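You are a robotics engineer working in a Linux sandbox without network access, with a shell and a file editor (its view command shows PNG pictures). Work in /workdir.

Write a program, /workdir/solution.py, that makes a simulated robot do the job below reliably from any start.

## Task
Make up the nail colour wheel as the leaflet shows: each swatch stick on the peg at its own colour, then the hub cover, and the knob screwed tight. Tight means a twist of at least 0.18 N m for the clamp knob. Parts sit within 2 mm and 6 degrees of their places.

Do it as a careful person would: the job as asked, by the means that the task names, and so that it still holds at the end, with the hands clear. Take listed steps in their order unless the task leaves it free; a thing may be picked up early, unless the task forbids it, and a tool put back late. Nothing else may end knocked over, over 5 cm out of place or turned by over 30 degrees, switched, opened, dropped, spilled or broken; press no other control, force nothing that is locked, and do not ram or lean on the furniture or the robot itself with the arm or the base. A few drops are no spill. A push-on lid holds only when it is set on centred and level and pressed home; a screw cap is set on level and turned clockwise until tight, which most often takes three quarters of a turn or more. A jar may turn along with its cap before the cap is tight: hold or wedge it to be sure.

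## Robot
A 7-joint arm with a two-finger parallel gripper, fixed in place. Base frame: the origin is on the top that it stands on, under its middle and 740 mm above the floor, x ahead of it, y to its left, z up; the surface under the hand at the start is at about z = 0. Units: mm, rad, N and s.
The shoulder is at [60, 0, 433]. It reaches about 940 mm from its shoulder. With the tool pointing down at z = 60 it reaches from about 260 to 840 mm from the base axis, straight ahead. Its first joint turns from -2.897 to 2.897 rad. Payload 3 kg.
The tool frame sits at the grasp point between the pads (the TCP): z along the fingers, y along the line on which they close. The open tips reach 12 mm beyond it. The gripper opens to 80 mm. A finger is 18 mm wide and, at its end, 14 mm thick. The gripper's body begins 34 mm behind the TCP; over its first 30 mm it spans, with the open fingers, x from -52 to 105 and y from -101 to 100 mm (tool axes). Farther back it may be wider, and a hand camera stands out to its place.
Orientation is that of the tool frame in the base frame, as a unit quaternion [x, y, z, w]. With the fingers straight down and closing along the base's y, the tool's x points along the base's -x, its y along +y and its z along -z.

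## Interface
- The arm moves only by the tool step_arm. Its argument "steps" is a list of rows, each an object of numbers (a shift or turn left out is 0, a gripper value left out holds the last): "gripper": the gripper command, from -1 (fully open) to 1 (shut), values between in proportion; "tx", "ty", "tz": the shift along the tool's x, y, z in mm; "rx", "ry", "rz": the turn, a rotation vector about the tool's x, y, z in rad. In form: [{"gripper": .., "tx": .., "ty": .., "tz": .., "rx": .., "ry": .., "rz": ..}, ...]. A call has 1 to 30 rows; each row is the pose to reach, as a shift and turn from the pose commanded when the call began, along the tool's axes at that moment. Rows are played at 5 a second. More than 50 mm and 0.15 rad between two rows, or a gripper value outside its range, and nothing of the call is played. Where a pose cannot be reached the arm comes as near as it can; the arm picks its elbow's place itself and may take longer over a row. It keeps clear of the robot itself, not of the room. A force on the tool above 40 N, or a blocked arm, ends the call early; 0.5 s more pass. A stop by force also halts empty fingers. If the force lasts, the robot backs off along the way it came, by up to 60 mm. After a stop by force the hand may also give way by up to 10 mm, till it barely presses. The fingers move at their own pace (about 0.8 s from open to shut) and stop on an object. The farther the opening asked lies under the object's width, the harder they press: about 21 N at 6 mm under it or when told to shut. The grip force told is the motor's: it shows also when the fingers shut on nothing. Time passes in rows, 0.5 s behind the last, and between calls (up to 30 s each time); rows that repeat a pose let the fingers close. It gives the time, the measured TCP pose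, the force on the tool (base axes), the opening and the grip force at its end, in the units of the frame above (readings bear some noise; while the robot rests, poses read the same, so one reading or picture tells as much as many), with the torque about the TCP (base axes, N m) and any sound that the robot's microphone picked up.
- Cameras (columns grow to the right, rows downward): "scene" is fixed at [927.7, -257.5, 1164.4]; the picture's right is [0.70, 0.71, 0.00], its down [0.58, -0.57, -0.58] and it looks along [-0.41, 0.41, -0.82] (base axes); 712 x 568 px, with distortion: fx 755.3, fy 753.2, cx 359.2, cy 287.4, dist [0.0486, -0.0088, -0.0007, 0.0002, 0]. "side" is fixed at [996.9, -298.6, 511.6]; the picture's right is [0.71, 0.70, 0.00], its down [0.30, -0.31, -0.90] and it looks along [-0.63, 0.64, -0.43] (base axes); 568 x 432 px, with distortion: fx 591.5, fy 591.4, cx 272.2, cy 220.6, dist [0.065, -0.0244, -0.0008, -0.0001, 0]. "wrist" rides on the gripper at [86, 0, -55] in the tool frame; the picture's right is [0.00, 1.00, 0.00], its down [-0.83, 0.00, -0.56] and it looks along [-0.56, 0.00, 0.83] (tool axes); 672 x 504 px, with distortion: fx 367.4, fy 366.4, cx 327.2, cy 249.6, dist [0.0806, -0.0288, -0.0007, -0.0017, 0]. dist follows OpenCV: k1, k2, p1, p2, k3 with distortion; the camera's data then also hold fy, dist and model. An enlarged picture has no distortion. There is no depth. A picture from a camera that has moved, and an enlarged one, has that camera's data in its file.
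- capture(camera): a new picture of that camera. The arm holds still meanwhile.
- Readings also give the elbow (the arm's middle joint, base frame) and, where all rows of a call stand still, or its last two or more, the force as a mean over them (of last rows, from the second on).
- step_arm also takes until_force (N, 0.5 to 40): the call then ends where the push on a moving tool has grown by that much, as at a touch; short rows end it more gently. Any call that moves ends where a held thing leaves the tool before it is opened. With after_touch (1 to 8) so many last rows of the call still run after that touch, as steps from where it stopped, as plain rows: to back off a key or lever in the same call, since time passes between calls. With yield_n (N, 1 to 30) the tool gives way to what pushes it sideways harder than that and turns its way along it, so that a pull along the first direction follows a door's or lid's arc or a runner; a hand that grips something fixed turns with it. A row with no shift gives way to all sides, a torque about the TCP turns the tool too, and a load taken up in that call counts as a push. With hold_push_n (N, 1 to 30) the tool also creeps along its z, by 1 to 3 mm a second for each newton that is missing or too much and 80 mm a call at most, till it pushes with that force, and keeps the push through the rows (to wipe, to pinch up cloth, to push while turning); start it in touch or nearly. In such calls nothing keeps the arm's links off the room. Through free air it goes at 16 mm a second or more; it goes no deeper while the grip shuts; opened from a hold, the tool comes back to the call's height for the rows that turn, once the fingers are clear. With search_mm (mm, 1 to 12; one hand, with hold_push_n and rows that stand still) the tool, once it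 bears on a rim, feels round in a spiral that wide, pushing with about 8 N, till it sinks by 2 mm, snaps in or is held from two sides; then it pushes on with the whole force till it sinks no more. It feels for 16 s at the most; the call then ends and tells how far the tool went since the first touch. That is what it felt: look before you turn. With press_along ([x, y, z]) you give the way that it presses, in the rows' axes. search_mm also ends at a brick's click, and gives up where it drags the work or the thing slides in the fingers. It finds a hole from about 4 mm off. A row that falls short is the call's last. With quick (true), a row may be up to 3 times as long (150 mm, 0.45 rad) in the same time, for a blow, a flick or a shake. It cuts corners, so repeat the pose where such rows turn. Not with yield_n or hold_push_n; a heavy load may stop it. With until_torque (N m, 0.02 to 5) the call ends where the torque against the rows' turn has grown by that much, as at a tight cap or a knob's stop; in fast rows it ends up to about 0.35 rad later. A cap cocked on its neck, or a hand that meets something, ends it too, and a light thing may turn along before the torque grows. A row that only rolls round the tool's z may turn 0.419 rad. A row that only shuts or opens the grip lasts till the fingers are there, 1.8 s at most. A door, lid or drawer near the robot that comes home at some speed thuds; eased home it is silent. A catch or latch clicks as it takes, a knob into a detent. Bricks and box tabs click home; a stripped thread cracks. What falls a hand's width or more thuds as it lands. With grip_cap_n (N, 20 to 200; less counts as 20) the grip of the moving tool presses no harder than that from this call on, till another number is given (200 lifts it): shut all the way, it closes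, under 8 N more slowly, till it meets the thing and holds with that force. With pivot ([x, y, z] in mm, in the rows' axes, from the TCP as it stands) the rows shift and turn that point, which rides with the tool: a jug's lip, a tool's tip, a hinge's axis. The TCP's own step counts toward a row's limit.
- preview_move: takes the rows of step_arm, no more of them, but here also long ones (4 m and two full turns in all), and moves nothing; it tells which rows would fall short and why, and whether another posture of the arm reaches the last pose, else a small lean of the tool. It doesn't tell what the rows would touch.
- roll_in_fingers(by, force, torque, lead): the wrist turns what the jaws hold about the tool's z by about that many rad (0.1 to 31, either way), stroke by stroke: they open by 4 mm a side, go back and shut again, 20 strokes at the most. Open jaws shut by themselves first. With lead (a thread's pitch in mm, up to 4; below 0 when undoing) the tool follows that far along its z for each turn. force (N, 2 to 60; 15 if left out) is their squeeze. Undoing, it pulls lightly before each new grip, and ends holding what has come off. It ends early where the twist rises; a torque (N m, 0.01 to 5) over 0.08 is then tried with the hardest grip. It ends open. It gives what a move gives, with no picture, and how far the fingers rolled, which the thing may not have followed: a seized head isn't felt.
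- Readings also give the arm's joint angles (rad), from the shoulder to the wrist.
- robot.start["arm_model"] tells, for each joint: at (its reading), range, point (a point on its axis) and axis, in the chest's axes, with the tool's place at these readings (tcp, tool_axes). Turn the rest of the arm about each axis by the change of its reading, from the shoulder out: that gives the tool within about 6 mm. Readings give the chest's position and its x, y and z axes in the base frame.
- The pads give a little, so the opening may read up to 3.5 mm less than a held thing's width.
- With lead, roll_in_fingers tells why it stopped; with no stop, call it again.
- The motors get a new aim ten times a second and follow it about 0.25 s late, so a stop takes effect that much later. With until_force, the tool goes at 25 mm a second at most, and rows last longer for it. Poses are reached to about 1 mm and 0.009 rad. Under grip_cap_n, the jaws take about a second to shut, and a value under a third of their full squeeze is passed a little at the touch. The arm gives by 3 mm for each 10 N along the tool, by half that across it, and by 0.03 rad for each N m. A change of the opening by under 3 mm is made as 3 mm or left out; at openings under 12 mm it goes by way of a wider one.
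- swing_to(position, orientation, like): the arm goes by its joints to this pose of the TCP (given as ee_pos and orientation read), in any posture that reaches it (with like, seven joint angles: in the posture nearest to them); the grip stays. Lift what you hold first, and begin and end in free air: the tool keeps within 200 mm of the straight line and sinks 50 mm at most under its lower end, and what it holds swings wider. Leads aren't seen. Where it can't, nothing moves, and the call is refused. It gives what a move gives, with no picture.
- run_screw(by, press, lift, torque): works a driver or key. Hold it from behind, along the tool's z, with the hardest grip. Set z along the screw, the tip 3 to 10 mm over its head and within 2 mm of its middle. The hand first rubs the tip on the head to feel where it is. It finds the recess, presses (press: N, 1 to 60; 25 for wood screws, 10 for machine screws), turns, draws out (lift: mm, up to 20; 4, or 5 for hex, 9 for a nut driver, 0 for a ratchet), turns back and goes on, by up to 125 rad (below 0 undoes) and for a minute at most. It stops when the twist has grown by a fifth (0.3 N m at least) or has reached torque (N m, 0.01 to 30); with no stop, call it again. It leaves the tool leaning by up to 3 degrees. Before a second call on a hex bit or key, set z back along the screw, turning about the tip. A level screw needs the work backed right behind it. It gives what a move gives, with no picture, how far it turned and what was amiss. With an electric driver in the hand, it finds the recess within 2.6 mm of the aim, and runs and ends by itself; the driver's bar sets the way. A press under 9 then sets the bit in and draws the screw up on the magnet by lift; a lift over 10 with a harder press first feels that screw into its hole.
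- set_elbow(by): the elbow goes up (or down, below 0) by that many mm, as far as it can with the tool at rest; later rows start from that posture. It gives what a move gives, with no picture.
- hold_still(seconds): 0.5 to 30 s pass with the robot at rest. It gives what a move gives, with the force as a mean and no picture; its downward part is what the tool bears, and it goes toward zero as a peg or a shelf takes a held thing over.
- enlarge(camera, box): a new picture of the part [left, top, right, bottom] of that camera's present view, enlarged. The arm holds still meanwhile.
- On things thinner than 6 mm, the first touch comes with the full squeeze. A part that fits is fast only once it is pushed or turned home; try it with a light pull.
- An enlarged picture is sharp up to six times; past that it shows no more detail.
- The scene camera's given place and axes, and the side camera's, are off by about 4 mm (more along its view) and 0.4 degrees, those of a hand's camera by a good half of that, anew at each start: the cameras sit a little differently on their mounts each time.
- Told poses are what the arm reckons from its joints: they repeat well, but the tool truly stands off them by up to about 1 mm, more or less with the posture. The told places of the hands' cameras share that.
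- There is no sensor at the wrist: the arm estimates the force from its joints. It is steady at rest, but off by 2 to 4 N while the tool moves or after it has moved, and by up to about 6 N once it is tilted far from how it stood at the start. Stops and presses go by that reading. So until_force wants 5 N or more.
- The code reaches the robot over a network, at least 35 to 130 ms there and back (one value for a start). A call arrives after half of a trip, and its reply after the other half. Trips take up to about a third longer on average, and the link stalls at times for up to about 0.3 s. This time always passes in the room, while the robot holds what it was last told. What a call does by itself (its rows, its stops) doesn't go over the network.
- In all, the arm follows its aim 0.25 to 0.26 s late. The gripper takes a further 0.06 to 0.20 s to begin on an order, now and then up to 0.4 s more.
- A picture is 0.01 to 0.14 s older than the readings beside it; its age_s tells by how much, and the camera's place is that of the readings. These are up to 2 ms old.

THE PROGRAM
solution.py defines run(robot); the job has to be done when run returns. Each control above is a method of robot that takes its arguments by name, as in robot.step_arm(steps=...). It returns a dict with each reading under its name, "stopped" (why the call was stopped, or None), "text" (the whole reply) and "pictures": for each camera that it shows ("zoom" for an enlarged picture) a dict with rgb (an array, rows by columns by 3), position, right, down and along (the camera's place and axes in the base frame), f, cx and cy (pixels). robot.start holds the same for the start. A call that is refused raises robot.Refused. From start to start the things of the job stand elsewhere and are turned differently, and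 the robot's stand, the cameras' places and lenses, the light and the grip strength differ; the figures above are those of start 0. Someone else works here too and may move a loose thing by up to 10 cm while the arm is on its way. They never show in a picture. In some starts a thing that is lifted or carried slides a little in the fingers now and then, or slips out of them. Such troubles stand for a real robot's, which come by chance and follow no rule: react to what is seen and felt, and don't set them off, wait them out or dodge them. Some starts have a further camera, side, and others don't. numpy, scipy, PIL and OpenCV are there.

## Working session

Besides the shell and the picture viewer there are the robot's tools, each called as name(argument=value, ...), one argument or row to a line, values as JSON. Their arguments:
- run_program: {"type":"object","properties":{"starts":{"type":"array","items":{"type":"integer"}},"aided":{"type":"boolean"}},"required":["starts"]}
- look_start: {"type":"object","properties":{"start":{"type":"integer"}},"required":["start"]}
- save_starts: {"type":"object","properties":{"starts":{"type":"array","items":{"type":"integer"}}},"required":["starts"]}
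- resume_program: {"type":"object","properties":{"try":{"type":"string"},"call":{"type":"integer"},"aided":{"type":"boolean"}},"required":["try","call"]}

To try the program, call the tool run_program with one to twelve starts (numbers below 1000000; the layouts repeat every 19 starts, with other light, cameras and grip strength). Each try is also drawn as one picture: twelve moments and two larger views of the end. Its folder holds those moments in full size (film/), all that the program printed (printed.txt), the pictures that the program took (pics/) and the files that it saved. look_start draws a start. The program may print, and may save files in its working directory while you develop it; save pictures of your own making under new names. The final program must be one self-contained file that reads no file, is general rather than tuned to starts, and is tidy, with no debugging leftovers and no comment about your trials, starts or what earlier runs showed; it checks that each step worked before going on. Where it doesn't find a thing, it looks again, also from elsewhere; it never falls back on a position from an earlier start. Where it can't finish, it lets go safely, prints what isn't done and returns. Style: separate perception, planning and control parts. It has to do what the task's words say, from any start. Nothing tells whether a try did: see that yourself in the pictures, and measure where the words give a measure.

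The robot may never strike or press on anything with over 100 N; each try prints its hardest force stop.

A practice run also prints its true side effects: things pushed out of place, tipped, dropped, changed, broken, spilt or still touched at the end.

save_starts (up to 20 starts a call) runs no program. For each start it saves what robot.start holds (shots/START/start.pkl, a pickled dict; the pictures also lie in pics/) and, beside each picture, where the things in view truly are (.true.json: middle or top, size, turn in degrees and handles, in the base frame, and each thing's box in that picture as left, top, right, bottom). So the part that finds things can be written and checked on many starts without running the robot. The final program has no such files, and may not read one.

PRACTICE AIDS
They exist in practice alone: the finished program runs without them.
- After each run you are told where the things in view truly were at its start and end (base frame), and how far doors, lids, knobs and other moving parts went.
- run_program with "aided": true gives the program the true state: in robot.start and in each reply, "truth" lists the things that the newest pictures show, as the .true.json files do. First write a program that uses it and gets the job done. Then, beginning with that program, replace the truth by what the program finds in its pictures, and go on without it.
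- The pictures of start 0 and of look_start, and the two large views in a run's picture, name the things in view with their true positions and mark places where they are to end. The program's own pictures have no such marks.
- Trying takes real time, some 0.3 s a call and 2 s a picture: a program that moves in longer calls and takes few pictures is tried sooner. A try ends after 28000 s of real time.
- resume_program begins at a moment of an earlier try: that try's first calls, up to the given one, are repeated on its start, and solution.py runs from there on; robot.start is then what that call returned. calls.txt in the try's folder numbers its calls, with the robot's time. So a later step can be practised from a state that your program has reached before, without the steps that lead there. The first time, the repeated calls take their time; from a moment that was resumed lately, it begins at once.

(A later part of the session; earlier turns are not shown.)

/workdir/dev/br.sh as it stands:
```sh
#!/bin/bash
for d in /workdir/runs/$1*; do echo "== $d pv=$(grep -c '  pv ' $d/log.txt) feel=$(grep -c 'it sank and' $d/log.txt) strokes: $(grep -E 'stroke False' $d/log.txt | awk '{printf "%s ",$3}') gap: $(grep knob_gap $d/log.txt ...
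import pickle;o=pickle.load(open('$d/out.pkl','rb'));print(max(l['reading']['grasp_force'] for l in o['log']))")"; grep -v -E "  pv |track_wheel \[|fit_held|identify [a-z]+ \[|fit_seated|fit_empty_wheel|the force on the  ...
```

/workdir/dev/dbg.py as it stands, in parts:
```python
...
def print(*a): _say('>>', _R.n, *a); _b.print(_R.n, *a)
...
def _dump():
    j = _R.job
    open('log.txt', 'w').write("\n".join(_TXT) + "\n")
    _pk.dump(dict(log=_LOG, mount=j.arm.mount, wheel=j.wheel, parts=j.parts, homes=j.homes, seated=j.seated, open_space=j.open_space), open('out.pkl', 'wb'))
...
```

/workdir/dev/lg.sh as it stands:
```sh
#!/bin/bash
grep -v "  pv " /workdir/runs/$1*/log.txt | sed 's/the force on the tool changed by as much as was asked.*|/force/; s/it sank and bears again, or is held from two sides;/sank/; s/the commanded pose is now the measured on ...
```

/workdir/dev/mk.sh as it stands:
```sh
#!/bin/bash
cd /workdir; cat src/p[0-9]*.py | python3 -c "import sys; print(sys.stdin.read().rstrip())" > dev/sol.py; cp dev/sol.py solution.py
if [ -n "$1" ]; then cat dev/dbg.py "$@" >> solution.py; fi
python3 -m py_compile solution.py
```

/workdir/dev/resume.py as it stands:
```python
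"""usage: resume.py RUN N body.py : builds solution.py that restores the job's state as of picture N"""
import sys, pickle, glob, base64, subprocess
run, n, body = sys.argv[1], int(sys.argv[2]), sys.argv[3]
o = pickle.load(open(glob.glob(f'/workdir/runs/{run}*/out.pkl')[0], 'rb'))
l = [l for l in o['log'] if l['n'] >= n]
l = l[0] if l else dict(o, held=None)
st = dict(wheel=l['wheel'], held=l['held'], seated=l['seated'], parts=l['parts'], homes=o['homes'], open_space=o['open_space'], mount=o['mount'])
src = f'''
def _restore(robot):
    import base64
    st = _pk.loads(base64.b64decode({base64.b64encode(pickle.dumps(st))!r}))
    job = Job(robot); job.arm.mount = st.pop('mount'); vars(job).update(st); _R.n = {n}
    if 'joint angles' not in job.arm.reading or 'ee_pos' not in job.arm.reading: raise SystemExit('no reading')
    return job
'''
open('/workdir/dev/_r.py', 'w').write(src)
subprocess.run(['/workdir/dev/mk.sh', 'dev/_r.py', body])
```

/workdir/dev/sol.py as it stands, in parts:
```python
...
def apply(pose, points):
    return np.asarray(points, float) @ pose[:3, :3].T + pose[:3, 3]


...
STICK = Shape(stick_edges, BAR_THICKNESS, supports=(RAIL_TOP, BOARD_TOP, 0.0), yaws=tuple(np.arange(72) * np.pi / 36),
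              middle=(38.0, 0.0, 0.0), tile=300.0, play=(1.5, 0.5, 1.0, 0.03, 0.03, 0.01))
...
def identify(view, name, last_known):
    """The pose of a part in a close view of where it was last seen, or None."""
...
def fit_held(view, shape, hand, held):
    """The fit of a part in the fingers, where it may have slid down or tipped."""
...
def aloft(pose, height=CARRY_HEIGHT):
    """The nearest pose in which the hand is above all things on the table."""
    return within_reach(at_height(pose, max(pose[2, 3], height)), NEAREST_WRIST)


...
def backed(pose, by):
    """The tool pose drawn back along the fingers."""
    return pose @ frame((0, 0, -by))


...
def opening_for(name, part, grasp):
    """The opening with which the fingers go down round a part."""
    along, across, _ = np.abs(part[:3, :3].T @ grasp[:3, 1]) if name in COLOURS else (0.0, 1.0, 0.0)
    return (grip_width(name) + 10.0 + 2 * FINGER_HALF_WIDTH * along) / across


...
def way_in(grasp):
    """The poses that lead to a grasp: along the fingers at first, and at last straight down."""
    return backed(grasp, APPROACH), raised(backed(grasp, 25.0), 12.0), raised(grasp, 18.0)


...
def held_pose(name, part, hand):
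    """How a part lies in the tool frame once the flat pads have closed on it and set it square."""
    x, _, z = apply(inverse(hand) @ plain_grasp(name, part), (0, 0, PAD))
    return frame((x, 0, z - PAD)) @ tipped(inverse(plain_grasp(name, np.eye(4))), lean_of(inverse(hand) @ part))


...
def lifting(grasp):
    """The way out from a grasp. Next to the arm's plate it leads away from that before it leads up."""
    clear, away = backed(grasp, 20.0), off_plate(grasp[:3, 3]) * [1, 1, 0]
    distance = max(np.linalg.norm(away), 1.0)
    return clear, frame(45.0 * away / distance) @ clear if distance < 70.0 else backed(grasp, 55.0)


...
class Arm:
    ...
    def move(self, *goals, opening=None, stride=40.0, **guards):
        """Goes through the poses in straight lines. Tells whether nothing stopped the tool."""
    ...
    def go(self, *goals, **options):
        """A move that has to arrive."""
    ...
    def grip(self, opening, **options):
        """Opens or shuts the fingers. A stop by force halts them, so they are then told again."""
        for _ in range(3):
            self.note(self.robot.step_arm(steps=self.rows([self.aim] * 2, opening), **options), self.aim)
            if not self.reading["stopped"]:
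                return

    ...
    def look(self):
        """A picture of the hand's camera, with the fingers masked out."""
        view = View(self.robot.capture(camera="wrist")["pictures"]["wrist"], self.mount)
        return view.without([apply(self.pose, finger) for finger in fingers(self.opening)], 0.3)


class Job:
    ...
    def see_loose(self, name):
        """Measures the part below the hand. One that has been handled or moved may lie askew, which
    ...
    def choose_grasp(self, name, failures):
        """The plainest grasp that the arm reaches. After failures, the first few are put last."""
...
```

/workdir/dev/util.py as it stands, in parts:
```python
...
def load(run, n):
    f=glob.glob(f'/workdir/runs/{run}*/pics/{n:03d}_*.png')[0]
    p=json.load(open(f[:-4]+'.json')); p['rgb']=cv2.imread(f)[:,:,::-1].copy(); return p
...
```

run_program(
  starts=[20,25,30,5,10,12,14,15,16],
  aided=true,
)

```text
start 20: the program ran to its end; ended at 926 s after 557 calls; force stops 0; side effects: none; picture: runs/028_start20/film.png
truly, at the start (base frame, mm): colour wheel base middle [326.0, -100.0, 30.0], turned -67.0 degrees; swatch stick middle [418.0, 106.0, 34.0], turned 67.0 degrees; swatch stick middle [180.0, -254.0, 34.0], turned -141.0 degrees; swatch stick middle [523.0, 62.0, 34.0], turned 67.0 degrees; swatch stick middle [383.0, 121.0, 34.0], turned 67.0 degrees; swatch stick middle [228.0, -313.0, 34.0], turned -141.0 degrees; swatch stick middle [132.0, -195.0, 34.0], turned -141.0 degrees; swatch stick middle [488.0, 77.0, 34.0], turned 67.0 degrees; swatch stick middle [108.0, -166.0, 34.0], turned -141.0 degrees; swatch stick middle [558.0, 48.0, 34.0], turned 67.0 degrees; swatch stick middle [204.0, -283.0, 34.0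], turned -141.0 degrees; swatch stick middle [453.0, 92.0, 34.0], turned 67.0 degrees; swatch stick middle [156.0, -225.0, 34.0], turned -141.0 degrees; hub cover middle [515.0, 191.0, 31.0], turned 67.0 degrees; clamp knob middle [67.0, -297.0, 31.0], turned 39.0 degrees; colour wheel leaflet middle [456.0, -328.0, 133.0], turned -128.0 degrees
truly, at the end (base frame, mm): colour wheel base middle [315.0, -98.0, 30.0], turned -74.0 degrees; swatch stick middle [383.0, -79.0, 24.0], turned 16.0 degrees; swatch stick middle [383.0, -115.0, 24.0], turned -14.0 degrees; swatch stick middle [365.0, -146.0, 24.0], turned -44.0 degrees; swatch stick middle [335.0, -165.0, 24.0], turned -74.0 degrees; swatch stick middle [299.0, -166.0, 24.0], turned -104.0 degrees; swatch stick middle [267.0, -148.0, 24.0], turned -134.0 degrees; swatch stick middle [248.0, -118.0, 24.0], turned -164.0 degrees; swatch stick middle [248.0, -81.0, 24.0], turned 165.0 degrees; swatch stick middle [265.0, -50.0, 24.0], turned 136.0 degrees; swatch stick middle [296.0, -31.0, 24.0], turned 106.0 degrees; swatch stick middle [333.0, -31.0, 24.0], turned 76.0 degrees; swatch stick middle [364.0, -48.0, 24.0], turned 46.0 degrees; hub cover middle [315.0, -98.0, 35.0], turned 18.0 degrees; clamp knob middle [315.0, -98.0, 56.0], turned 53.0 degrees; colour wheel leaflet middle [456.0, -328.0, 133.0], turned -128.0 degrees
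233 pink: the arm did not get there: out of reach
236 pink: the arm did not get there: out of reach
270 pink: it did not go down into its seat
279 pink: it did not go down into its seat
555 the knob bore a twist of 0.43 N m
557 the wheel is made up

start 25: the program ran to its end; ended at 837 s after 510 calls; force stops 0; side effects: none; picture: runs/028_start25/film.png
truly, at the start (base frame, mm): colour wheel base middle [415.0, 280.0, 30.0], turned 11.0 degrees; swatch stick middle [190.0, 207.0, 34.0], turned 170.0 degrees; swatch stick middle [661.0, 312.0, 34.0], turned -12.0 degrees; swatch stick middle [210.0, 319.0, 34.0], turned 170.0 degrees; swatch stick middle [184.0, 170.0, 34.0], turned 170.0 degrees; swatch stick middle [677.0, 387.0, 34.0], turned -12.0 degrees; swatch stick middle [644.0, 238.0, 34.0], turned -12.0 degrees; swatch stick middle [203.0, 282.0, 34.0], turned 170.0 degrees; swatch stick middle [636.0, 201.0, 34.0], turned -12.0 degrees; swatch stick middle [216.0, 357.0, 34.0], turned 170.0 degrees; swatch stick middle [669.0, 349.0, 34.0], turned -12.0 degrees; swatch stick middle [197.0, 244.0, 34.0], turned 170.0 degrees; swatch stick middle [653.0, 275.0, 34.0], turned -12.0 degrees; hub cover middle [87.0, 283.0, 31.0], turned 170.0 degrees; clamp knob middle [765.0, 250.0, 31.0], turned 168.0 degrees
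truly, at the end (base frame, mm): colour wheel base middle [413.0, 281.0, 30.0], turned -7.0 degrees; swatch stick middle [422.0, 350.0, 24.0], turned 83.0 degrees; swatch stick middle [455.0, 337.0, 24.0], turned 53.0 degrees; swatch stick middle [477.0, 309.0, 24.0], turned 23.0 degrees; swatch stick middle [482.0, 272.0, 24.0], turned -7.0 degrees; swatch stick middle [469.0, 239.0, 24.0], turned -37.0 degrees; swatch stick middle [440.0, 217.0, 24.0], turned -67.0 degrees; swatch stick middle [404.0, 212.0, 24.0], turned -97.0 degrees; swatch stick middle [371.0, 226.0, 24.0], turned -127.0 degrees; swatch stick middle [349.0, 254.0, 24.0], turned -157.0 degrees; swatch stick middle [344.0, 290.0, 24.0], turned 172.0 degrees; swatch stick middle [357.0, 324.0, 24.0], turned 143.0 degrees; swatch stick middle [386.0, 346.0, 24.0], turned 113.0 degrees; hub cover middle [413.0, 281.0, 35.0], turned -104.0 degrees; clamp knob middle [413.0, 281.0, 56.0], turned 120.0 degrees; colour wheel parts board middle [148.0, 272.0, 16.0], turned -10.0 degrees
127 green: it is held at too steep a slant
506 tightening: the wheel was not seen where it had been
508 the knob bore a twist of 0.34 N m
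510 the wheel is made up

start 30: the program ran to its end; ended at 795 s after 486 calls; force stops 0; side effects: none; picture: runs/028_start30/film.png
truly, at the start (base frame, mm): colour wheel base middle [441.0, 276.0, 30.0], turned 169.0 degrees; swatch stick middle [223.0, 209.0, 34.0], turned -170.0 degrees; swatch stick middle [643.0, 280.0, 34.0], turned 2.0 degrees; swatch stick middle [202.0, 321.0, 34.0], turned -170.0 degrees; swatch stick middle [230.0, 171.0, 34.0], turned -170.0 degrees; swatch stick middle [641.0, 356.0, 34.0], turned 2.0 degrees; swatch stick middle [645.0, 204.0, 34.0], turned 2.0 degrees; swatch stick middle [209.0, 284.0, 34.0], turned -170.0 degrees; swatch stick middle [646.0, 166.0, 34.0], turned 2.0 degrees; swatch stick middle [195.0, 358.0, 34.0], turned -170.0 degrees; swatch stick middle [642.0, 318.0, 34.0], turned 2.0 degrees; swatch stick middle [216.0, 246.0, 34.0], turned -170.0 degrees; swatch stick middle [644.0, 242.0, 34.0], turned 2.0 degrees; hub cover middle [99.0, 244.0, 31.0], turned -170.0 degrees; clamp knob middle [759.0, 244.0, 31.0], turned -178.0 degrees
truly, at the end (base frame, mm): colour wheel base middle [440.0, 268.0, 30.0], turned 166.0 degrees; swatch stick middle [424.0, 200.0, 24.0], turned -104.0 degrees; swatch stick middle [392.0, 218.0, 24.0], turned -134.0 degrees; swatch stick middle [374.0, 248.0, 24.0], turned -164.0 degrees; swatch stick middle [373.0, 285.0, 24.0], turned 166.0 degrees; swatch stick middle [391.0, 316.0, 24.0], turned 136.0 degrees; swatch stick middle [422.0, 335.0, 24.0], turned 106.0 degrees; swatch stick middle [457.0, 335.0, 24.0], turned 76.0 degrees; swatch stick middle [489.0, 318.0, 24.0], turned 46.0 degrees; swatch stick middle [508.0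, 287.0, 24.0], turned 16.0 degrees; swatch stick middle [509.0, 251.0, 24.0], turned -14.0 degrees; swatch stick middle [491.0, 219.0, 24.0], turned -44.0 degrees; swatch stick middle [460.0, 201.0, 24.0], turned -74.0 degrees; hub cover middle [441.0, 268.0, 35.0], turned 141.0 degrees; clamp knob middle [441.0, 268.0, 56.0], turned 142.0 degrees; colour wheel leaflet middle [446.0, 541.0, 133.0], turned 9.0 degrees
484 the knob bore a twist of 0.25 N m
486 the wheel is made up

start 5: the program ran to its end; ended at 752 s after 475 calls; force stops 0; side effects: none; picture: runs/028_start5/film.png
truly, at the start (base frame, mm): colour wheel base middle [208.0, 517.0, 30.0], turned -126.0 degrees; swatch stick middle [163.0, 308.0, 34.0], turned -135.0 degrees; swatch stick middle [387.0, 638.0, 34.0], turned 40.0 degrees; swatch stick middle [82.0, 388.0, 34.0], turned -135.0 degrees; swatch stick middle [190.0, 281.0, 34.0], turned -135.0 degrees; swatch stick middle [338.0, 696.0, 34.0], turned 40.0 degrees; swatch stick middle [436.0, 579.0, 34.0], turned 40.0 degrees; swatch stick middle [109.0, 361.0, 34.0], turned -135.0 degrees; swatch stick middle [460.0, 550.0, 34.0], turned 40.0 degrees; swatch stick middle [55.0, 415.0, 34.0], turned -135.0 degrees; swatch stick middle [362.0, 667.0, 34.0], turned 40.0 degrees; swatch stick middle [136.0, 335.0, 34.0], turned -135.0 degrees; swatch stick middle [411.0, 609.0, 34.0], turned 40.0 degrees; hub cover middle [41.0, 266.0, 31.0], turned -135.0 degrees; clamp knob middle [500.0, 682.0, 31.0], turned -140.0 degrees; colour wheel parts board middle [85.0, 310.0, 16.0], turned 45.0 degrees
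truly, at the end (base frame, mm): colour wheel base middle [209.0, 515.0, 30.0], turned -129.0 degrees; swatch stick middle [264.0, 471.0, 24.0], turned -39.0 degrees; swatch stick middle [234.0, 450.0, 24.0], turned -69.0 degrees; swatch stick middle [198.0, 446.0, 24.0], turned -99.0 degrees; swatch stick middle [165.0, 461.0, 24.0], turned -129.0 degrees; swatch stick middle [144.0, 490.0, 24.0], turned -159.0 degrees; swatch stick middle [140.0, 526.0, 24.0], turned 171.0 degrees; swatch stick middle [154.0, 559.0, 24.0], turned 141.0 degrees; swatch stick middle [183.0, 580.0, 24.0], turned 111.0 degrees; swatch stick middle [219.0, 584.0, 24.0], turned 81.0 degrees; swatch stick middle [253.0, 570.0, 24.0], turned 51.0 degrees; swatch stick middle [274.0, 541.0, 24.0], turned 21.0 degrees; swatch stick middle [278.0, 505.0, 24.0], turned -9.0 degrees; hub cover middle [209.0, 516.0, 35.0], turned -157.0 degrees; clamp knob middle [209.0, 515.0, 56.0], turned -112.0 degrees; colour wheel leaflet middle [1.0, 643.0, 133.0], turned 37.0 degrees
473 the knob bore a twist of 0.33 N m
475 the wheel is made up

start 10: the program ran to its end; ended at 801 s after 492 calls; force stops 0; side effects: none; picture: runs/028_start10/film.png
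truly, at the start (base frame, mm): colour wheel base middle [485.0, 268.0, 30.0], turned -73.0 degrees; swatch stick middle [269.0, 199.0, 34.0], turned 178.0 degrees; swatch stick middle [694.0, 212.0, 34.0], turned 16.0 degrees; swatch stick middle [273.0, 313.0, 34.0], turned 178.0 degrees; swatch stick middle [267.0, 161.0, 34.0], turned 178.0 degrees; swatch stick middle [673.0, 284.0, 34.0], turned 16.0 degrees; swatch stick middle [716.0, 139.0, 34.0], turned 16.0 degrees; swatch stick middle [272.0, 275.0, 34.0], turned 178.0 degrees; swatch stick middle [727.0, 102.0, 34.0], turned 16.0 degrees; swatch stick middle [275.0, 351.0, 34.0], turned 178.0 degrees; swatch stick middle [684.0, 248.0, 34.0], turned 16.0 degrees; swatch stick middle [270.0, 237.0, 34.0], turned 178.0 degrees; swatch stick middle [705.0, 175.0, 34.0], turned 16.0 degrees; hub cover middle [156.0, 260.0, 31.0], turned 178.0 degrees; clamp knob middle [816.0, 207.0, 31.0], turned -164.0 degrees
truly, at the end (base frame, mm): colour wheel base middle [489.0, 263.0, 30.0], turned -82.0 degrees; swatch stick middle [558.0, 272.0, 24.0], turned 8.0 degrees; swatch stick middle [554.0, 237.0, 24.0], turned -22.0 degrees; swatch stick middle [532.0, 208.0, 24.0], turned -52.0 degrees; swatch stick middle [498.0, 194.0, 24.0], turned -82.0 degrees; swatch stick middle [463.0, 198.0, 24.0], turned -112.0 degrees; swatch stick middle [434.0, 220.0, 24.0], turned -142.0 degrees; swatch stick middle [420.0, 253.0, 24.0], turned -172.0 degrees; swatch stick middle [424.0, 289.0, 24.0], turned 158.0 degrees; swatch stick middle [446.0, 318.0, 24.0], turned 128.0 degrees; swatch stick middle [479.0, 332.0, 24.0], turned 98.0 degrees; swatch stick middle [515.0, 327.0, 24.0], turned 68.0 degrees; swatch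 stick middle [544.0, 306.0, 24.0], turned 38.0 degrees; hub cover middle [489.0, 263.0, 35.0], turned 94.0 degrees; clamp knob middle [489.0, 263.0, 56.0], turned -146.0 degrees; colour wheel leaflet middle [428.0, 517.0, 133.0], turned 0.0 degrees
490 the knob bore a twist of 0.30 N m
492 the wheel is made up

start 12: the program ran to its end; ended at 767 s after 484 calls; force stops 0; side effects: none; picture: runs/028_start12/film.png
truly, at the start (base frame, mm): colour wheel base middle [440.0, 315.0, 30.0], turned -161.0 degrees; swatch stick middle [248.0, 246.0, 34.0], turned -166.0 degrees; swatch stick middle [678.0, 298.0, 34.0], turned -4.0 degrees; swatch stick middle [221.0, 356.0, 34.0], turned -166.0 degrees; swatch stick middle [257.0, 209.0, 34.0], turned -166.0 degrees; swatch stick middle [683.0, 374.0, 34.0], turned -4.0 degrees; swatch stick middle [673.0, 222.0, 34.0], turned -4.0 degrees; swatch stick middle [230.0, 319.0, 34.0], turned -166.0 degrees; swatch stick middle [670.0, 184.0, 34.0], turned -4.0 degrees; swatch stick middle [212.0, 393.0, 34.0], turned -166.0 degrees; swatch stick middle [680.0, 336.0, 34.0], turned -4.0 degrees; swatch stick middle [239.0, 282.0, 34.0], turned -166.0 degrees; swatch stick middle [675.0, 260.0, 34.0], turned -4.0 degrees; hub cover middle [122.0, 274.0, 31.0], turned -166.0 degrees; clamp knob middle [790.0, 251.0, 31.0], turned 176.0 degrees; colour wheel parts board middle [730.0, 275.0, 16.0], turned -4.0 degrees
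truly, at the end (base frame, mm): colour wheel base middle [440.0, 310.0, 30.0], turned -164.0 degrees; swatch stick middle [459.0, 243.0, 24.0], turned -74.0 degrees; swatch stick middle [423.0, 242.0, 24.0], turned -104.0 degrees; swatch stick middle [391.0, 260.0, 24.0], turned -135.0 degrees; swatch stick middle [373.0, 291.0, 24.0], turned -164.0 degrees; swatch stick middle [372.0, 327.0, 24.0], turned 166.0 degrees; swatch stick middle [390.0, 359.0, 24.0], turned 136.0 degrees; swatch stick middle [421.0, 377.0, 24.0], turned 106.0 degrees; swatch stick middle [457.0, 378.0, 24.0], turned 76.0 degrees; swatch stick middle [488.0, 360.0, 24.0], turned 46.0 degrees; swatch stick middle [506.0, 329.0, 24.0], turned 16.0 degrees; swatch stick middle [507.0, 294.0, 24.0], turned -13.0 degrees; swatch stick middle [490.0, 262.0, 24.0], turned -44.0 degrees; hub cover middle [439.0, 310.0, 35.0], turned 4.0 degrees; clamp knob middle [440.0, 310.0, 56.0], turned 146.0 degrees; colour wheel leaflet middle [405.0, 564.0, 133.0], turned 0.0 degrees
482 the knob bore a twist of 0.32 N m
484 the wheel is made up

start 14: the program ran to its end; ended at 743 s after 475 calls; force stops 0; side effects: none; picture: runs/028_start14/film.png
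truly, at the start (base frame, mm): colour wheel base middle [434.0, 265.0, 30.0], turned 75.0 degrees; swatch stick middle [229.0, 187.0, 34.0], turned 178.0 degrees; swatch stick middle [675.0, 217.0, 34.0], turned 2.0 degrees; swatch stick middle [233.0, 301.0, 34.0], turned 178.0 degrees; swatch stick middle [227.0, 149.0, 34.0], turned 178.0 degrees; swatch stick middle [673.0, 293.0, 34.0], turned 2.0 degrees; swatch stick middle [677.0, 141.0, 34.0], turned 2.0 degrees; swatch stick middle [231.0, 263.0, 34.0], turned 178.0 degrees; swatch stick middle [678.0, 103.0, 34.0], turned 2.0 degrees; swatch stick middle [234.0, 339.0, 34.0], turned 178.0 degrees; swatch stick middle [674.0, 255.0, 34.0], turned 2.0 degrees; swatch stick middle [230.0, 225.0, 34.0], turned 178.0 degrees; swatch stick middle [676.0, 179.0, 34.0], turned 2.0 degrees; hub cover middle [116.0, 248.0, 31.0], turned 178.0 degrees; clamp knob middle [791.0, 181.0, 31.0], turned -178.0 degrees; colour wheel leaflet middle [530.0, 509.0, 133.0], turned -2.0 degrees
truly, at the end (base frame, mm): colour wheel base middle [427.0, 263.0, 30.0], turned 72.0 degrees; swatch stick middle [361.0, 285.0, 24.0], turned 161.0 degrees; swatch stick middle [381.0, 315.0, 24.0], turned 132.0 degrees; swatch stick middle [413.0, 332.0, 24.0], turned 102.0 degrees; swatch stick middle [448.0, 330.0, 24.0], turned 72.0 degrees; swatch stick middle [479.0, 311.0, 24.0], turned 42.0 degrees; swatch stick middle [496.0, 279.0, 24.0], turned 12.0 degrees; swatch stick middle [494.0, 242.0, 24.0], turned -18.0 degrees; swatch stick middle [474.0, 211.0, 24.0], turned -48.0 degrees; swatch stick middle [442.0, 195.0, 24.0], turned -78.0 degrees; swatch stick middle [406.0, 197.0, 24.0], turned -108.0 degrees; swatch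 stick middle [376.0, 217.0, 24.0], turned -138.0 degrees; swatch stick middle [359.0, 249.0, 24.0], turned -168.0 degrees; hub cover middle [427.0, 264.0, 35.0], turned 134.0 degrees; clamp knob middle [427.0, 263.0, 56.0], turned 156.0 degrees; colour wheel leaflet middle [530.0, 509.0, 133.0], turned -2.0 degrees
473 the knob bore a twist of 0.25 N m
475 the wheel is made up

start 15: the program ran to its end; ended at 795 s after 483 calls; force stops 0; side effects: none; picture: runs/028_start15/film.png
truly, at the start (base frame, mm): colour wheel base middle [436.0, 269.0, 30.0], turned 27.0 degrees; swatch stick middle [252.0, 212.0, 34.0], turned -175.0 degrees; swatch stick middle [672.0, 296.0, 34.0], turned 17.0 degrees; swatch stick middle [242.0, 326.0, 34.0], turned -175.0 degrees; swatch stick middle [255.0, 175.0, 34.0], turned -175.0 degrees; swatch stick middle [650.0, 369.0, 34.0], turned 17.0 degrees; swatch stick middle [693.0, 223.0, 34.0], turned 17.0 degrees; swatch stick middle [245.0, 288.0, 34.0], turned -175.0 degrees; swatch stick middle [704.0, 187.0, 34.0], turned 17.0 degrees; swatch stick middle [238.0, 364.0, 34.0], turned -175.0 degrees; swatch stick middle [661.0, 332.0, 34.0], turned 17.0 degrees; swatch stick middle [248.0, 250.0, 34.0], turned -175.0 degrees; swatch stick middle [682.0, 259.0, 34.0], turned 17.0 degrees; hub cover middle [132.0, 259.0, 31.0], turned -175.0 degrees; clamp knob middle [793.0, 291.0, 31.0], turned -163.0 degrees; colour wheel parts board middle [728.0, 293.0, 16.0], turned 17.0 degrees
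truly, at the end (base frame, mm): colour wheel base middle [436.0, 270.0, 30.0], turned 27.0 degrees; swatch stick middle [405.0, 332.0, 24.0], turned 117.0 degrees; swatch stick middle [440.0, 340.0, 24.0], turned 87.0 degrees; swatch stick middle [474.0, 328.0, 24.0], turned 56.0 degrees; swatch stick middle [499.0, 301.0, 24.0], turned 27.0 degrees; swatch stick middle [506.0, 266.0, 24.0], turned -3.0 degrees; swatch stick middle [495.0, 231.0, 24.0], turned -33.0 degrees; swatch stick middle [468.0, 207.0, 24.0], turned -63.0 degrees; swatch stick middle [432.0, 200.0, 24.0], turned -93.0 degrees; swatch stick middle [398.0, 211.0, 24.0], turned -123.0 degrees; swatch stick middle [374.0, 238.0, 24.0], turned -153.0 degrees; swatch stick middle [366.0, 274.0, 24.0], turned 176.0 degrees; swatch stick middle [378.0, 308.0, 24.0], turned 146.0 degrees; hub cover middle [436.0, 269.0, 35.0], turned 143.0 degrees; clamp knob middle [436.0, 270.0, 56.0], turned -111.0 degrees; colour wheel parts board middle [194.0, 265.0, 16.0], turned 5.0 degrees
481 the knob bore a twist of 0.30 N m
483 the wheel is made up

start 16: the program ran to its end; ended at 765 s after 484 calls; force stops 0; side effects: none; picture: runs/028_start16/film.png
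truly, at the start (base frame, mm): colour wheel base middle [478.0, 282.0, 30.0], turned -15.0 degrees; swatch stick middle [237.0, 174.0, 34.0], turned 168.0 degrees; swatch stick middle [690.0, 210.0, 34.0], turned 16.0 degrees; swatch stick middle [260.0, 285.0, 34.0], turned 168.0 degrees; swatch stick middle [229.0, 136.0, 34.0], turned 168.0 degrees; swatch stick middle [668.0, 283.0, 34.0], turned 16.0 degrees; swatch stick middle [711.0, 138.0, 34.0], turned 16.0 degrees; swatch stick middle [253.0, 248.0, 34.0], turned 168.0 degrees; swatch stick middle [722.0, 101.0, 34.0], turned 16.0 degrees; swatch stick middle [268.0, 322.0, 34.0], turned 168.0 degrees; swatch stick middle [679.0, 247.0, 34.0], turned 16.0 degrees; swatch stick middle [245.0, 211.0, 34.0], turned 168.0 degrees; swatch stick middle [700.0, 174.0, 34.0], turned 16.0 degrees; hub cover middle [136.0, 253.0, 31.0], turned 168.0 degrees; clamp knob middle [811.0, 206.0, 31.0], turned -164.0 degrees; colour wheel parts board middle [746.0, 207.0, 16.0], turned 16.0 degrees
truly, at the end (base frame, mm): colour wheel base middle [481.0, 276.0, 30.0], turned -21.0 degrees; swatch stick middle [506.0, 342.0, 24.0], turned 69.0 degrees; swatch stick middle [535.0, 321.0, 24.0], turned 39.0 degrees; swatch stick middle [550.0, 287.0, 24.0], turned 9.0 degrees; swatch stick middle [546.0, 252.0, 24.0], turned -21.0 degrees; swatch stick middle [525.0, 222.0, 24.0], turned -51.0 degrees; swatch stick middle [492.0, 208.0, 24.0], turned -81.0 degrees; swatch stick middle [455.0, 212.0, 24.0], turned -112.0 degrees; swatch stick middle [426.0, 233.0, 24.0], turned -141.0 degrees; swatch stick middle [412.0, 266.0, 24.0], turned -171.0 degrees; swatch stick middle [415.0, 302.0, 24.0], turned 159.0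 degrees; swatch stick middle [437.0, 331.0, 24.0], turned 128.0 degrees; swatch stick middle [470.0, 345.0, 24.0], turned 99.0 degrees; hub cover middle [480.0, 277.0, 35.0], turned 123.0 degrees; clamp knob middle [481.0, 276.0, 56.0], turned -171.0 degrees; colour wheel leaflet middle [523.0, 508.0, 133.0], turned -3.0 degrees
482 the knob bore a twist of 0.25 N m
484 the wheel is made up
```

```bash
cd /workdir && dev/br.sh 028 200 | grep -v "  miss 4[0-9][0-9]\|  miss 5[0-9][0-9]"
```

```text
== /workdir/runs/028_start10 pv=0 feel=1 strokes: 0.21 0.16 0.22 0.26 0.42  gap: -0.68 -0.54 -0.8 -0.65  grip 23.5
== /workdir/runs/028_start12 pv=0 feel=3 strokes: 0.34 0.35 0.27  gap: -0.46 -0.5 -0.33 -0.48  grip 39.7
== /workdir/runs/028_start14 pv=0 feel=1 strokes: 0.22 0.32 0.2  gap: -0.43 -0.35 -0.35 -0.38  grip 21.6
== /workdir/runs/028_start15 pv=0 feel=7 strokes: 0.3 0.29 0.3  gap: -0.27 -0.56 -0.87 -0.65  grip 41.5
== /workdir/runs/028_start16 pv=0 feel=3 strokes: 0.23 0.22 0.31  gap: -0.57 -0.56 -0.64 -0.51  grip 32.6
== /workdir/runs/028_start20 pv=0 feel=3 strokes: 0.38 0.56 0.35  gap: -0.54 -0.68 -0.71 -0.68  grip 33.1
   miss 233 [21.8  5.6 -2.6] [-0.2 -0.1  0.3] [ 278.1 -101.3   67.6] 3.44 [-2.22, 1.04, 0.716, 2.857, -2.854, 0.604, -1.887]
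>> 233 pink: the arm did not get there: out of reach
   miss 236 [25.5  7.2 -3.2] [-0.1 -0.   0.1] [ 281.  -103.3   70.1] 3.44 [-2.244, 1.054, 0.723, 2.854, -2.857, 0.592, -1.916]
>> 236 pink: the arm did not get there: out of reach
  253 identify_askew pink [508.2  28.9  34.7] [-0.3 -0.4 67.8] q=0.92 end:1.00 hol:1.00 nai:0.96 roo:1.00 sid:0.78
   miss 266 [ 1.   0.6 -2.7] [ 0.2 -0.3 -0.1] [258.9 -92.6  41.9] 3.44 [-0.368, 0.719, -0.077, 2.995, -0.094, -0.571, -3.351]
   miss 268 [  0.6   0.3 -10.2] [ 0.2 -0.8 -0.1] [258.5 -92.2  39.7] 3.44 [-0.363, 0.726, -0.073, 2.988, -0.084, -0.564, -3.349]
   miss 269 [-0.1 -0.3  4.1] [ 0.   0.1 -0. ] [258.4 -91.9  35.6] 3.44 [-0.363, 0.747, -0.073, 2.979, -0.086, -0.576, -3.348]
>> 270 pink: it did not go down into its seat
   miss 275 [ 1.9 -0.1 -2.6] [0.1 0.1 0.3] [259.4 -92.2  41.8] 3.44 [-0.361, 0.723, -0.065, 2.993, -0.059, -0.576, -3.355]
   miss 277 [-0.2  0.3 -9.6] [ 0.1 -0.3  0.2] [257.3 -92.3  39.1] 3.44 [-0.356, 0.733, -0.068, 2.99, -0.059, -0.574, -3.353]
   miss 278 [ 0.4 -0.   4.4] [ 0.3 -0.4 -0.6] [257.7 -92.4  34.7] 3.44 [-0.356, 0.75, -0.073, 2.978, -0.075, -0.576, -3.355]
>> 279 pink: it did not go down into its seat
  295 identify_askew pink [507.6  28.2  34.7] [-2.1 -1.7 67.6] q=0.95 end:0.80 hol:1.00 nai:1.00 roo:0.90 sid:0.96
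   miss 334 [ 0.7 -0.2 -5.2] [ 0.  -0.3 -0.1] [274.8 -63.7  34.2] 2.77 [-0.248, 0.749, -0.058, 2.967, -0.086, -0.574, -2.698]
   miss 335 [ 0.2 -0.   4.7] [-0.2 -0.6  0.1] [275.  -63.8  29.5] 2.77 [-0.244, 0.764, -0.058, 2.953, -0.082, -0.567, -2.695]
== /workdir/runs/028_start25 pv=0 feel=6 strokes: 0.25 0.41 0.35  gap: -0.32 -0.43 -0.49 -0.79  grip 34.6
>> 127 green: it is held at too steep a slant
  144 identify_askew green [258.9 312.2  35.7] [ -0.4   1.3 170.3] q=0.94 end:1.00 hol:1.00 nai:0.98 roo:1.00 sid:0.84
  504 track_wheel None
  506 find_wheel [ 0.7 -0.9 -0.4] [ 0.   0.  -8.9]
>> 506 tightening: the wheel was not seen where it had been
== /workdir/runs/028_start30 pv=1 feel=4 strokes: 0.01 0.03 0.03 0.4 0.33  gap: -0.23 -0.5 -0.58 -0.56  grip 42.6
== /workdir/runs/028_start5 pv=0 feel=0 strokes: 0.34 0.37 0.27  gap: -0.5 -0.52 -0.49 -0.47  grip 24.8
```

```bash
cd /workdir && dev/lg.sh 028_start20 220 | sed -n '/sits_right True purple/,/sits_right True pink/p'; dev/lg.sh 028_start25 220 | sed -n '/sits_right True yellow/,/sits_right True green/p'
```

```text
  211 sits_right True purple 0.01 blue +0.17
  grasp pink [ 20.  21. -21.] -0.89
  220 identify pink [ 137.6 -140.4   35.6] [-1.9  0.1  0.6] [0.  0.  0.2]
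  pickcol pink 0.03 white +0.30
  grasp pink [ 20.  21. -21.] -0.89
  232 fit_held [-0.4 -0.9 -0.4] [ 0.2 -0.3  0. ] q=0.82 end:0.40 hol:0.79 roo:1.00 sid:1.00
  232 track_wheel [ 0.  -0.3  0.3] [ 0.   0.  -0.1]
   miss 233 [21.8  5.6 -2.6] [-0.2 -0.1  0.3] [ 278.1 -101.3   67.6] 3.44 [-2.22, 1.04, 0.716, 2.857, -2.854, 0.604, -1.887]
>> 233 pink: the arm did not get there: out of reach
  235 fit_held [ 0.1 -0.  -0.4] [ 0.1 -0.9 -0.3] q=0.94 end:1.00 hol:0.86 roo:1.00 sid:0.95
  235 track_wheel [0.2 0.1 0.2] [0. 0. 0.]
   miss 236 [25.5  7.2 -3.2] [-0.1 -0.   0.1] [ 281.  -103.3   70.1] 3.44 [-2.244, 1.054, 0.723, 2.854, -2.857, 0.592, -1.916]
>> 236 pink: the arm did not get there: out of reach
   [242 416s step_arm] [520.0, 57.8, 43.7] F=[0.2, -0.2, 2.4] T=[0.04, 0.1, 0.03] w=9.2 row 8: force 
  grasp pink [-0.  0. -5.] 1.14
  253 identify_askew pink [508.2  28.9  34.7] [-0.3 -0.4 67.8] q=0.92 end:1.00 hol:1.00 nai:0.96 roo:1.00 sid:0.78
  grasp pink [ 0. -0. -5.] 1.14
  263 fit_held [-0.9 -0.7  0.1] [ 0.  -0.4  0.1] q=0.97 end:0.80 hol:1.00 nai:1.00 roo:1.00 sid:1.00
  263 track_wheel [-0.4  0.1 -0.2] [0. 0. 0.]
  265 fit_held [-0.5  0.3  0.3] [-0.2  0.1  0.1] q=0.97 end:0.80 hol:1.00 nai:1.00 roo:1.00 sid:1.00
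  265 track_wheel [ 0.5  0.3 -0.1] [0. 0. 0.]
   miss 266 [ 1.   0.6 -2.7] [ 0.2 -0.3 -0.1] [258.9 -92.6  41.9] 3.44 [-0.368, 0.719, -0.077, 2.995, -0.094, -0.571, -3.351]
   miss 268 [  0.6   0.3 -10.2] [ 0.2 -0.8 -0.1] [258.5 -92.2  39.7] 3.44 [-0.363, 0.726, -0.073, 2.988, -0.084, -0.564, -3.349]
   miss 269 [-0.1 -0.3  4.1] [ 0.   0.1 -0. ] [258.4 -91.9  35.6] 3.44 [-0.363, 0.747, -0.073, 2.979, -0.086, -0.576, -3.348]
>> 270 pink: it did not go down into its seat
  272 fit_held [ 0.2 -0.6 -0. ] [-0.5  0.2  0.1] q=1.00 end:1.00 hol:1.00 nai:1.00 roo:1.00 sid:1.00
  272 track_wheel [-0.2  0.2  0. ] [ 0.  0. -0.]
  274 fit_held [-0.5  0.2  0.2] [-0.   0.2  0.1] q=0.97 end:0.80 hol:1.00 nai:1.00 roo:1.00 sid:1.00
  274 track_wheel [-0.  -0.2 -0.1] [0. 0. 0.]
   miss 275 [ 1.9 -0.1 -2.6] [0.1 0.1 0.3] [259.4 -92.2  41.8] 3.44 [-0.361, 0.723, -0.065, 2.993, -0.059, -0.576, -3.355]
   miss 277 [-0.2  0.3 -9.6] [ 0.1 -0.3  0.2] [257.3 -92.3  39.1] 3.44 [-0.356, 0.733, -0.068, 2.99, -0.059, -0.574, -3.353]
   miss 278 [ 0.4 -0.   4.4] [ 0.3 -0.4 -0.6] [257.7 -92.4  34.7] 3.44 [-0.356, 0.75, -0.073, 2.978, -0.075, -0.576, -3.355]
>> 279 pink: it did not go down into its seat
   [284 498s step_arm] [521.6, 59.2, 39.0] F=[-1.3, -0.7, 0.5] T=[0.04, 0.11, 0.32] w=9.2 row 8: force 
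  grasp pink [ 0. -0. 10.] 0.9
  295 identify_askew pink [507.6  28.2  34.7] [-2.1 -1.7 67.6] q=0.95 end:0.80 hol:1.00 nai:1.00 roo:0.90 sid:0.96
  grasp pink [ 0. -0. 10.] 0.89
  305 fit_held [-0.9 -1.1 -0.1] [0.8 0.2 0.4] q=0.98 end:1.00 hol:1.00 nai:1.00 roo:1.00 sid:0.89
  305 track_wheel [ 0.  -0.   0.1] [ 0.  0. -0.]
  307 fit_held [-0.2  0.2  0.4] [0.3 0.1 0.1] q=1.00 end:1.00 hol:1.00 nai:1.00 roo:1.00 sid:1.00
  307 track_wheel [-0.1  0.2 -0.2] [0. 0. 0.]
  313 track_wheel [ 0.1 -0.   0.3] [ 0.  0. -0.]
  313 fit_seated pink q=1.00 nai:1.00 roo:1.00 sid:1.00
  313 sits_right True pink 0.03 brown +0.25
  109 sits_right True yellow 0.03 orange +0.27
  grasp green [  0. -15.   0.] 2.09
  116 identify green [222.9 163.3  35.1] [ 0.1 -0.   0.4] [0.  0.  0.2]
  pickcol green 0.11 black +0.17
  grasp green [ -0. -15.   0.] 2.09
  127 fit_held [ 4.7  0.3 13. ] [ 0.2 24.8  0.1] q=0.75 end:1.00 hol:0.64 nai:0.75 roo:0.60 sid:1.00
  127 track_wheel [-0.1  0.1  0.2] [ 0.  0. -0.]
>> 127 green: it is held at too steep a slant
   [133 238s step_arm] [239.8, 315.1, 46.9] F=[0.0, -2.1, -1.2] T=[0.55, -0.01, -0.12] w=9.2 row 4: force 
  grasp green [0. 0. 5.] 1.82
  144 identify_askew green [258.9 312.2  35.7] [ -0.4   1.3 170.3] q=0.94 end:1.00 hol:1.00 nai:0.98 roo:1.00 sid:0.84
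  grasp green [ 0. -0.  5.] 1.82
   [147 258s step_arm] [234.5, 316.9, 44.2] F=[0.9, -0.1, 1.1] T=[0.18, -0.04, -0.03] w=21.1 row 6: force 
  155 fit_held [ 0.5  0.4 -0.4] [-0.2 -0.7 -0.2] q=0.91 end:1.00 hol:1.00 nai:1.00 roo:1.00 sid:0.60
  155 track_wheel [-0.   0.2 -0.2] [0.  0.  0.1]
  157 fit_held [-0.1 -0.1 -0.3] [-0.2  0.  -0. ] q=1.00 end:1.00 hol:1.00 nai:1.00 roo:1.00 sid:1.00
  157 track_wheel [ 0.   0.1 -0.3] [ 0.  0. -0.]
  163 track_wheel [0.3 0.2 0.3] [0.  0.  0.4]
  163 fit_seated green q=1.00 nai:1.00 roo:1.00 sid:1.00
  163 sits_right True green 0.04 teal +0.25
```

```bash
cd /workdir && sed -n 110,128p runs/028_start25/calls.txt; python3 -c "
import pickle
s=pickle.load(open('shots/0/start.pkl','rb'))
for j in s['arm_model']['joints']: print(j)
"; cat > dev/b_tip.py <<'E'
def run(robot):
    job = _restore(robot)
    arm = job.arm
    try:
        name = 'green'
        part = job.parts[name] = job.see_loose(name) if False else identify(arm.look(), name, job.parts)
        grasp = job.choose_grasp(name, 0)
        opening, way = opening_for(name, part, grasp), way_in(grasp)
        arm.go(*way, opening=opening)
        arm.move(grasp, stride=4.0, until_force=8.0)
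        arm.grip(0.0)
        held = held_pose(name, part, arm.pose)
        def see(label):
            f = fit_held(arm.look(), STICK, arm.pose, held)
            print(label, arm.reading['ee_pos'], arm.reading['force'], 'tip', apply(f.pose, (83, 0, 0)).round(0))
        see('gripped')
        clear, away = lifting(arm.aim)
        base = arm.aim
        for by in (6, 12, 20):
            arm.go(backed(base, by), stride=10.0); see(by)
        arm.go(away); see('away')
        arm.go(aloft(arm.aim)); see('aloft')
    finally: _dump()
E
python3 dev/resume.py 028_start25 116 dev/b_tip.py
```

```text
110 197.3 s step_arm
111 198.2 s set_elbow
112 202.8 s step_arm
113 203.7 s set_elbow
114 203.9 s preview_move
115 206.5 s step_arm
116 206.6 s capture
117 207.6 s preview_move
118 209.0 s step_arm
119 210.8 s step_arm
120 212.2 s step_arm
121 213.7 s step_arm
122 214.9 s step_arm
123 217.3 s step_arm
124 218.2 s set_elbow
125 223.3 s step_arm
126 225.0 s step_arm
127 225.1 s capture
128 227.2 s step_armTraceback (most recent call last):
  File "<string>", line 4, in <module>
    for j in s['arm_model']['joints']: print(j)
             ~~~~~~~~~~~~~~^^^^^^^^^^
KeyError: 'joints'
```

resume_program(
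  try="028_start25",
  call=115,
  aided=true,
)

```text
start 25: the program ran to its end; ended at 222 s after 16 calls; force stops 0; side effects: swatch green is still touched; picture: runs/029_start25/film.png
truly, at the start (base frame, mm): colour wheel base middle [415.0, 280.0, 30.0], turned 11.0 degrees; swatch stick middle [190.0, 207.0, 34.0], turned 170.0 degrees; swatch stick middle [661.0, 312.0, 34.0], turned -12.0 degrees; swatch stick middle [210.0, 319.0, 34.0], turned 170.0 degrees; swatch stick middle [184.0, 170.0, 34.0], turned 170.0 degrees; swatch stick middle [677.0, 387.0, 34.0], turned -12.0 degrees; swatch stick middle [644.0, 238.0, 34.0], turned -12.0 degrees; swatch stick middle [203.0, 282.0, 34.0], turned 170.0 degrees; swatch stick middle [636.0, 201.0, 34.0], turned -12.0 degrees; swatch stick middle [216.0, 357.0, 34.0], turned 170.0 degrees; swatch stick middle [669.0, 349.0, 34.0], turned -12.0 degrees; swatch stick middle [197.0, 244.0, 34.0], turned 170.0 degrees; swatch stick middle [653.0, 275.0, 34.0], turned -12.0 degrees; hub cover middle [87.0, 283.0, 31.0], turned 170.0 degrees; clamp knob middle [765.0, 250.0, 31.0], turned 168.0 degrees
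truly, at the end (base frame, mm): colour wheel base middle [415.0, 280.0, 30.0], turned 11.0 degrees; swatch stick middle [401.0, 348.0, 24.0], turned 101.0 degrees; swatch stick middle [438.0, 346.0, 24.0], turned 71.0 degrees; swatch stick middle [468.0, 326.0, 24.0], turned 41.0 degrees; swatch stick middle [233.0, 170.0, 95.0], turned 170.0 degrees; swatch stick middle [677.0, 387.0, 34.0], turned -12.0 degrees; swatch stick middle [644.0, 238.0, 34.0], turned -12.0 degrees; swatch stick middle [203.0, 282.0, 34.0], turned 170.0 degrees; swatch stick middle [636.0, 201.0, 34.0], turned -12.0 degrees; swatch stick middle [216.0, 357.0, 34.0], turned 170.0 degrees; swatch stick middle [669.0, 349.0, 34.0], turned -12.0 degrees; swatch stick middle [197.0, 244.0, 34.0], turned 170.0 degrees; swatch stick middle [653.0, 275.0, 34.0], turned -12.0 degrees; hub cover middle [87.0, 283.0, 31.0], turned 170.0 degrees; clamp knob middle [765.0, 250.0, 31.0], turned 168.0 degrees; colour wheel parts board middle [148.0, 272.0, 16.0], turned -10.0 degrees
122 gripped [200.0, 167.3, 39.0] [0.3, -0.2, 1.3] tip [141. 179.  35.]
124 6 [201.6, 167.4, 44.6] [0.0, -0.8, -0.2] tip [143. 179.  41.]
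126 12 [203.3, 167.0, 50.8] [0.7, 1.0, -1.5] tip [144. 177.  47.]
128 20 [205.3, 166.2, 58.2] [1.5, -0.4, 0.4] tip [146. 177.  54.]
130 away [250.5, 165.8, 59.4] [0.0, -0.9, 1.1] tip [191. 177.  55.]
132 aloft [249.6, 166.4, 100.4] [0.1, -2.1, -0.7] tip [191. 177.  96.]
```

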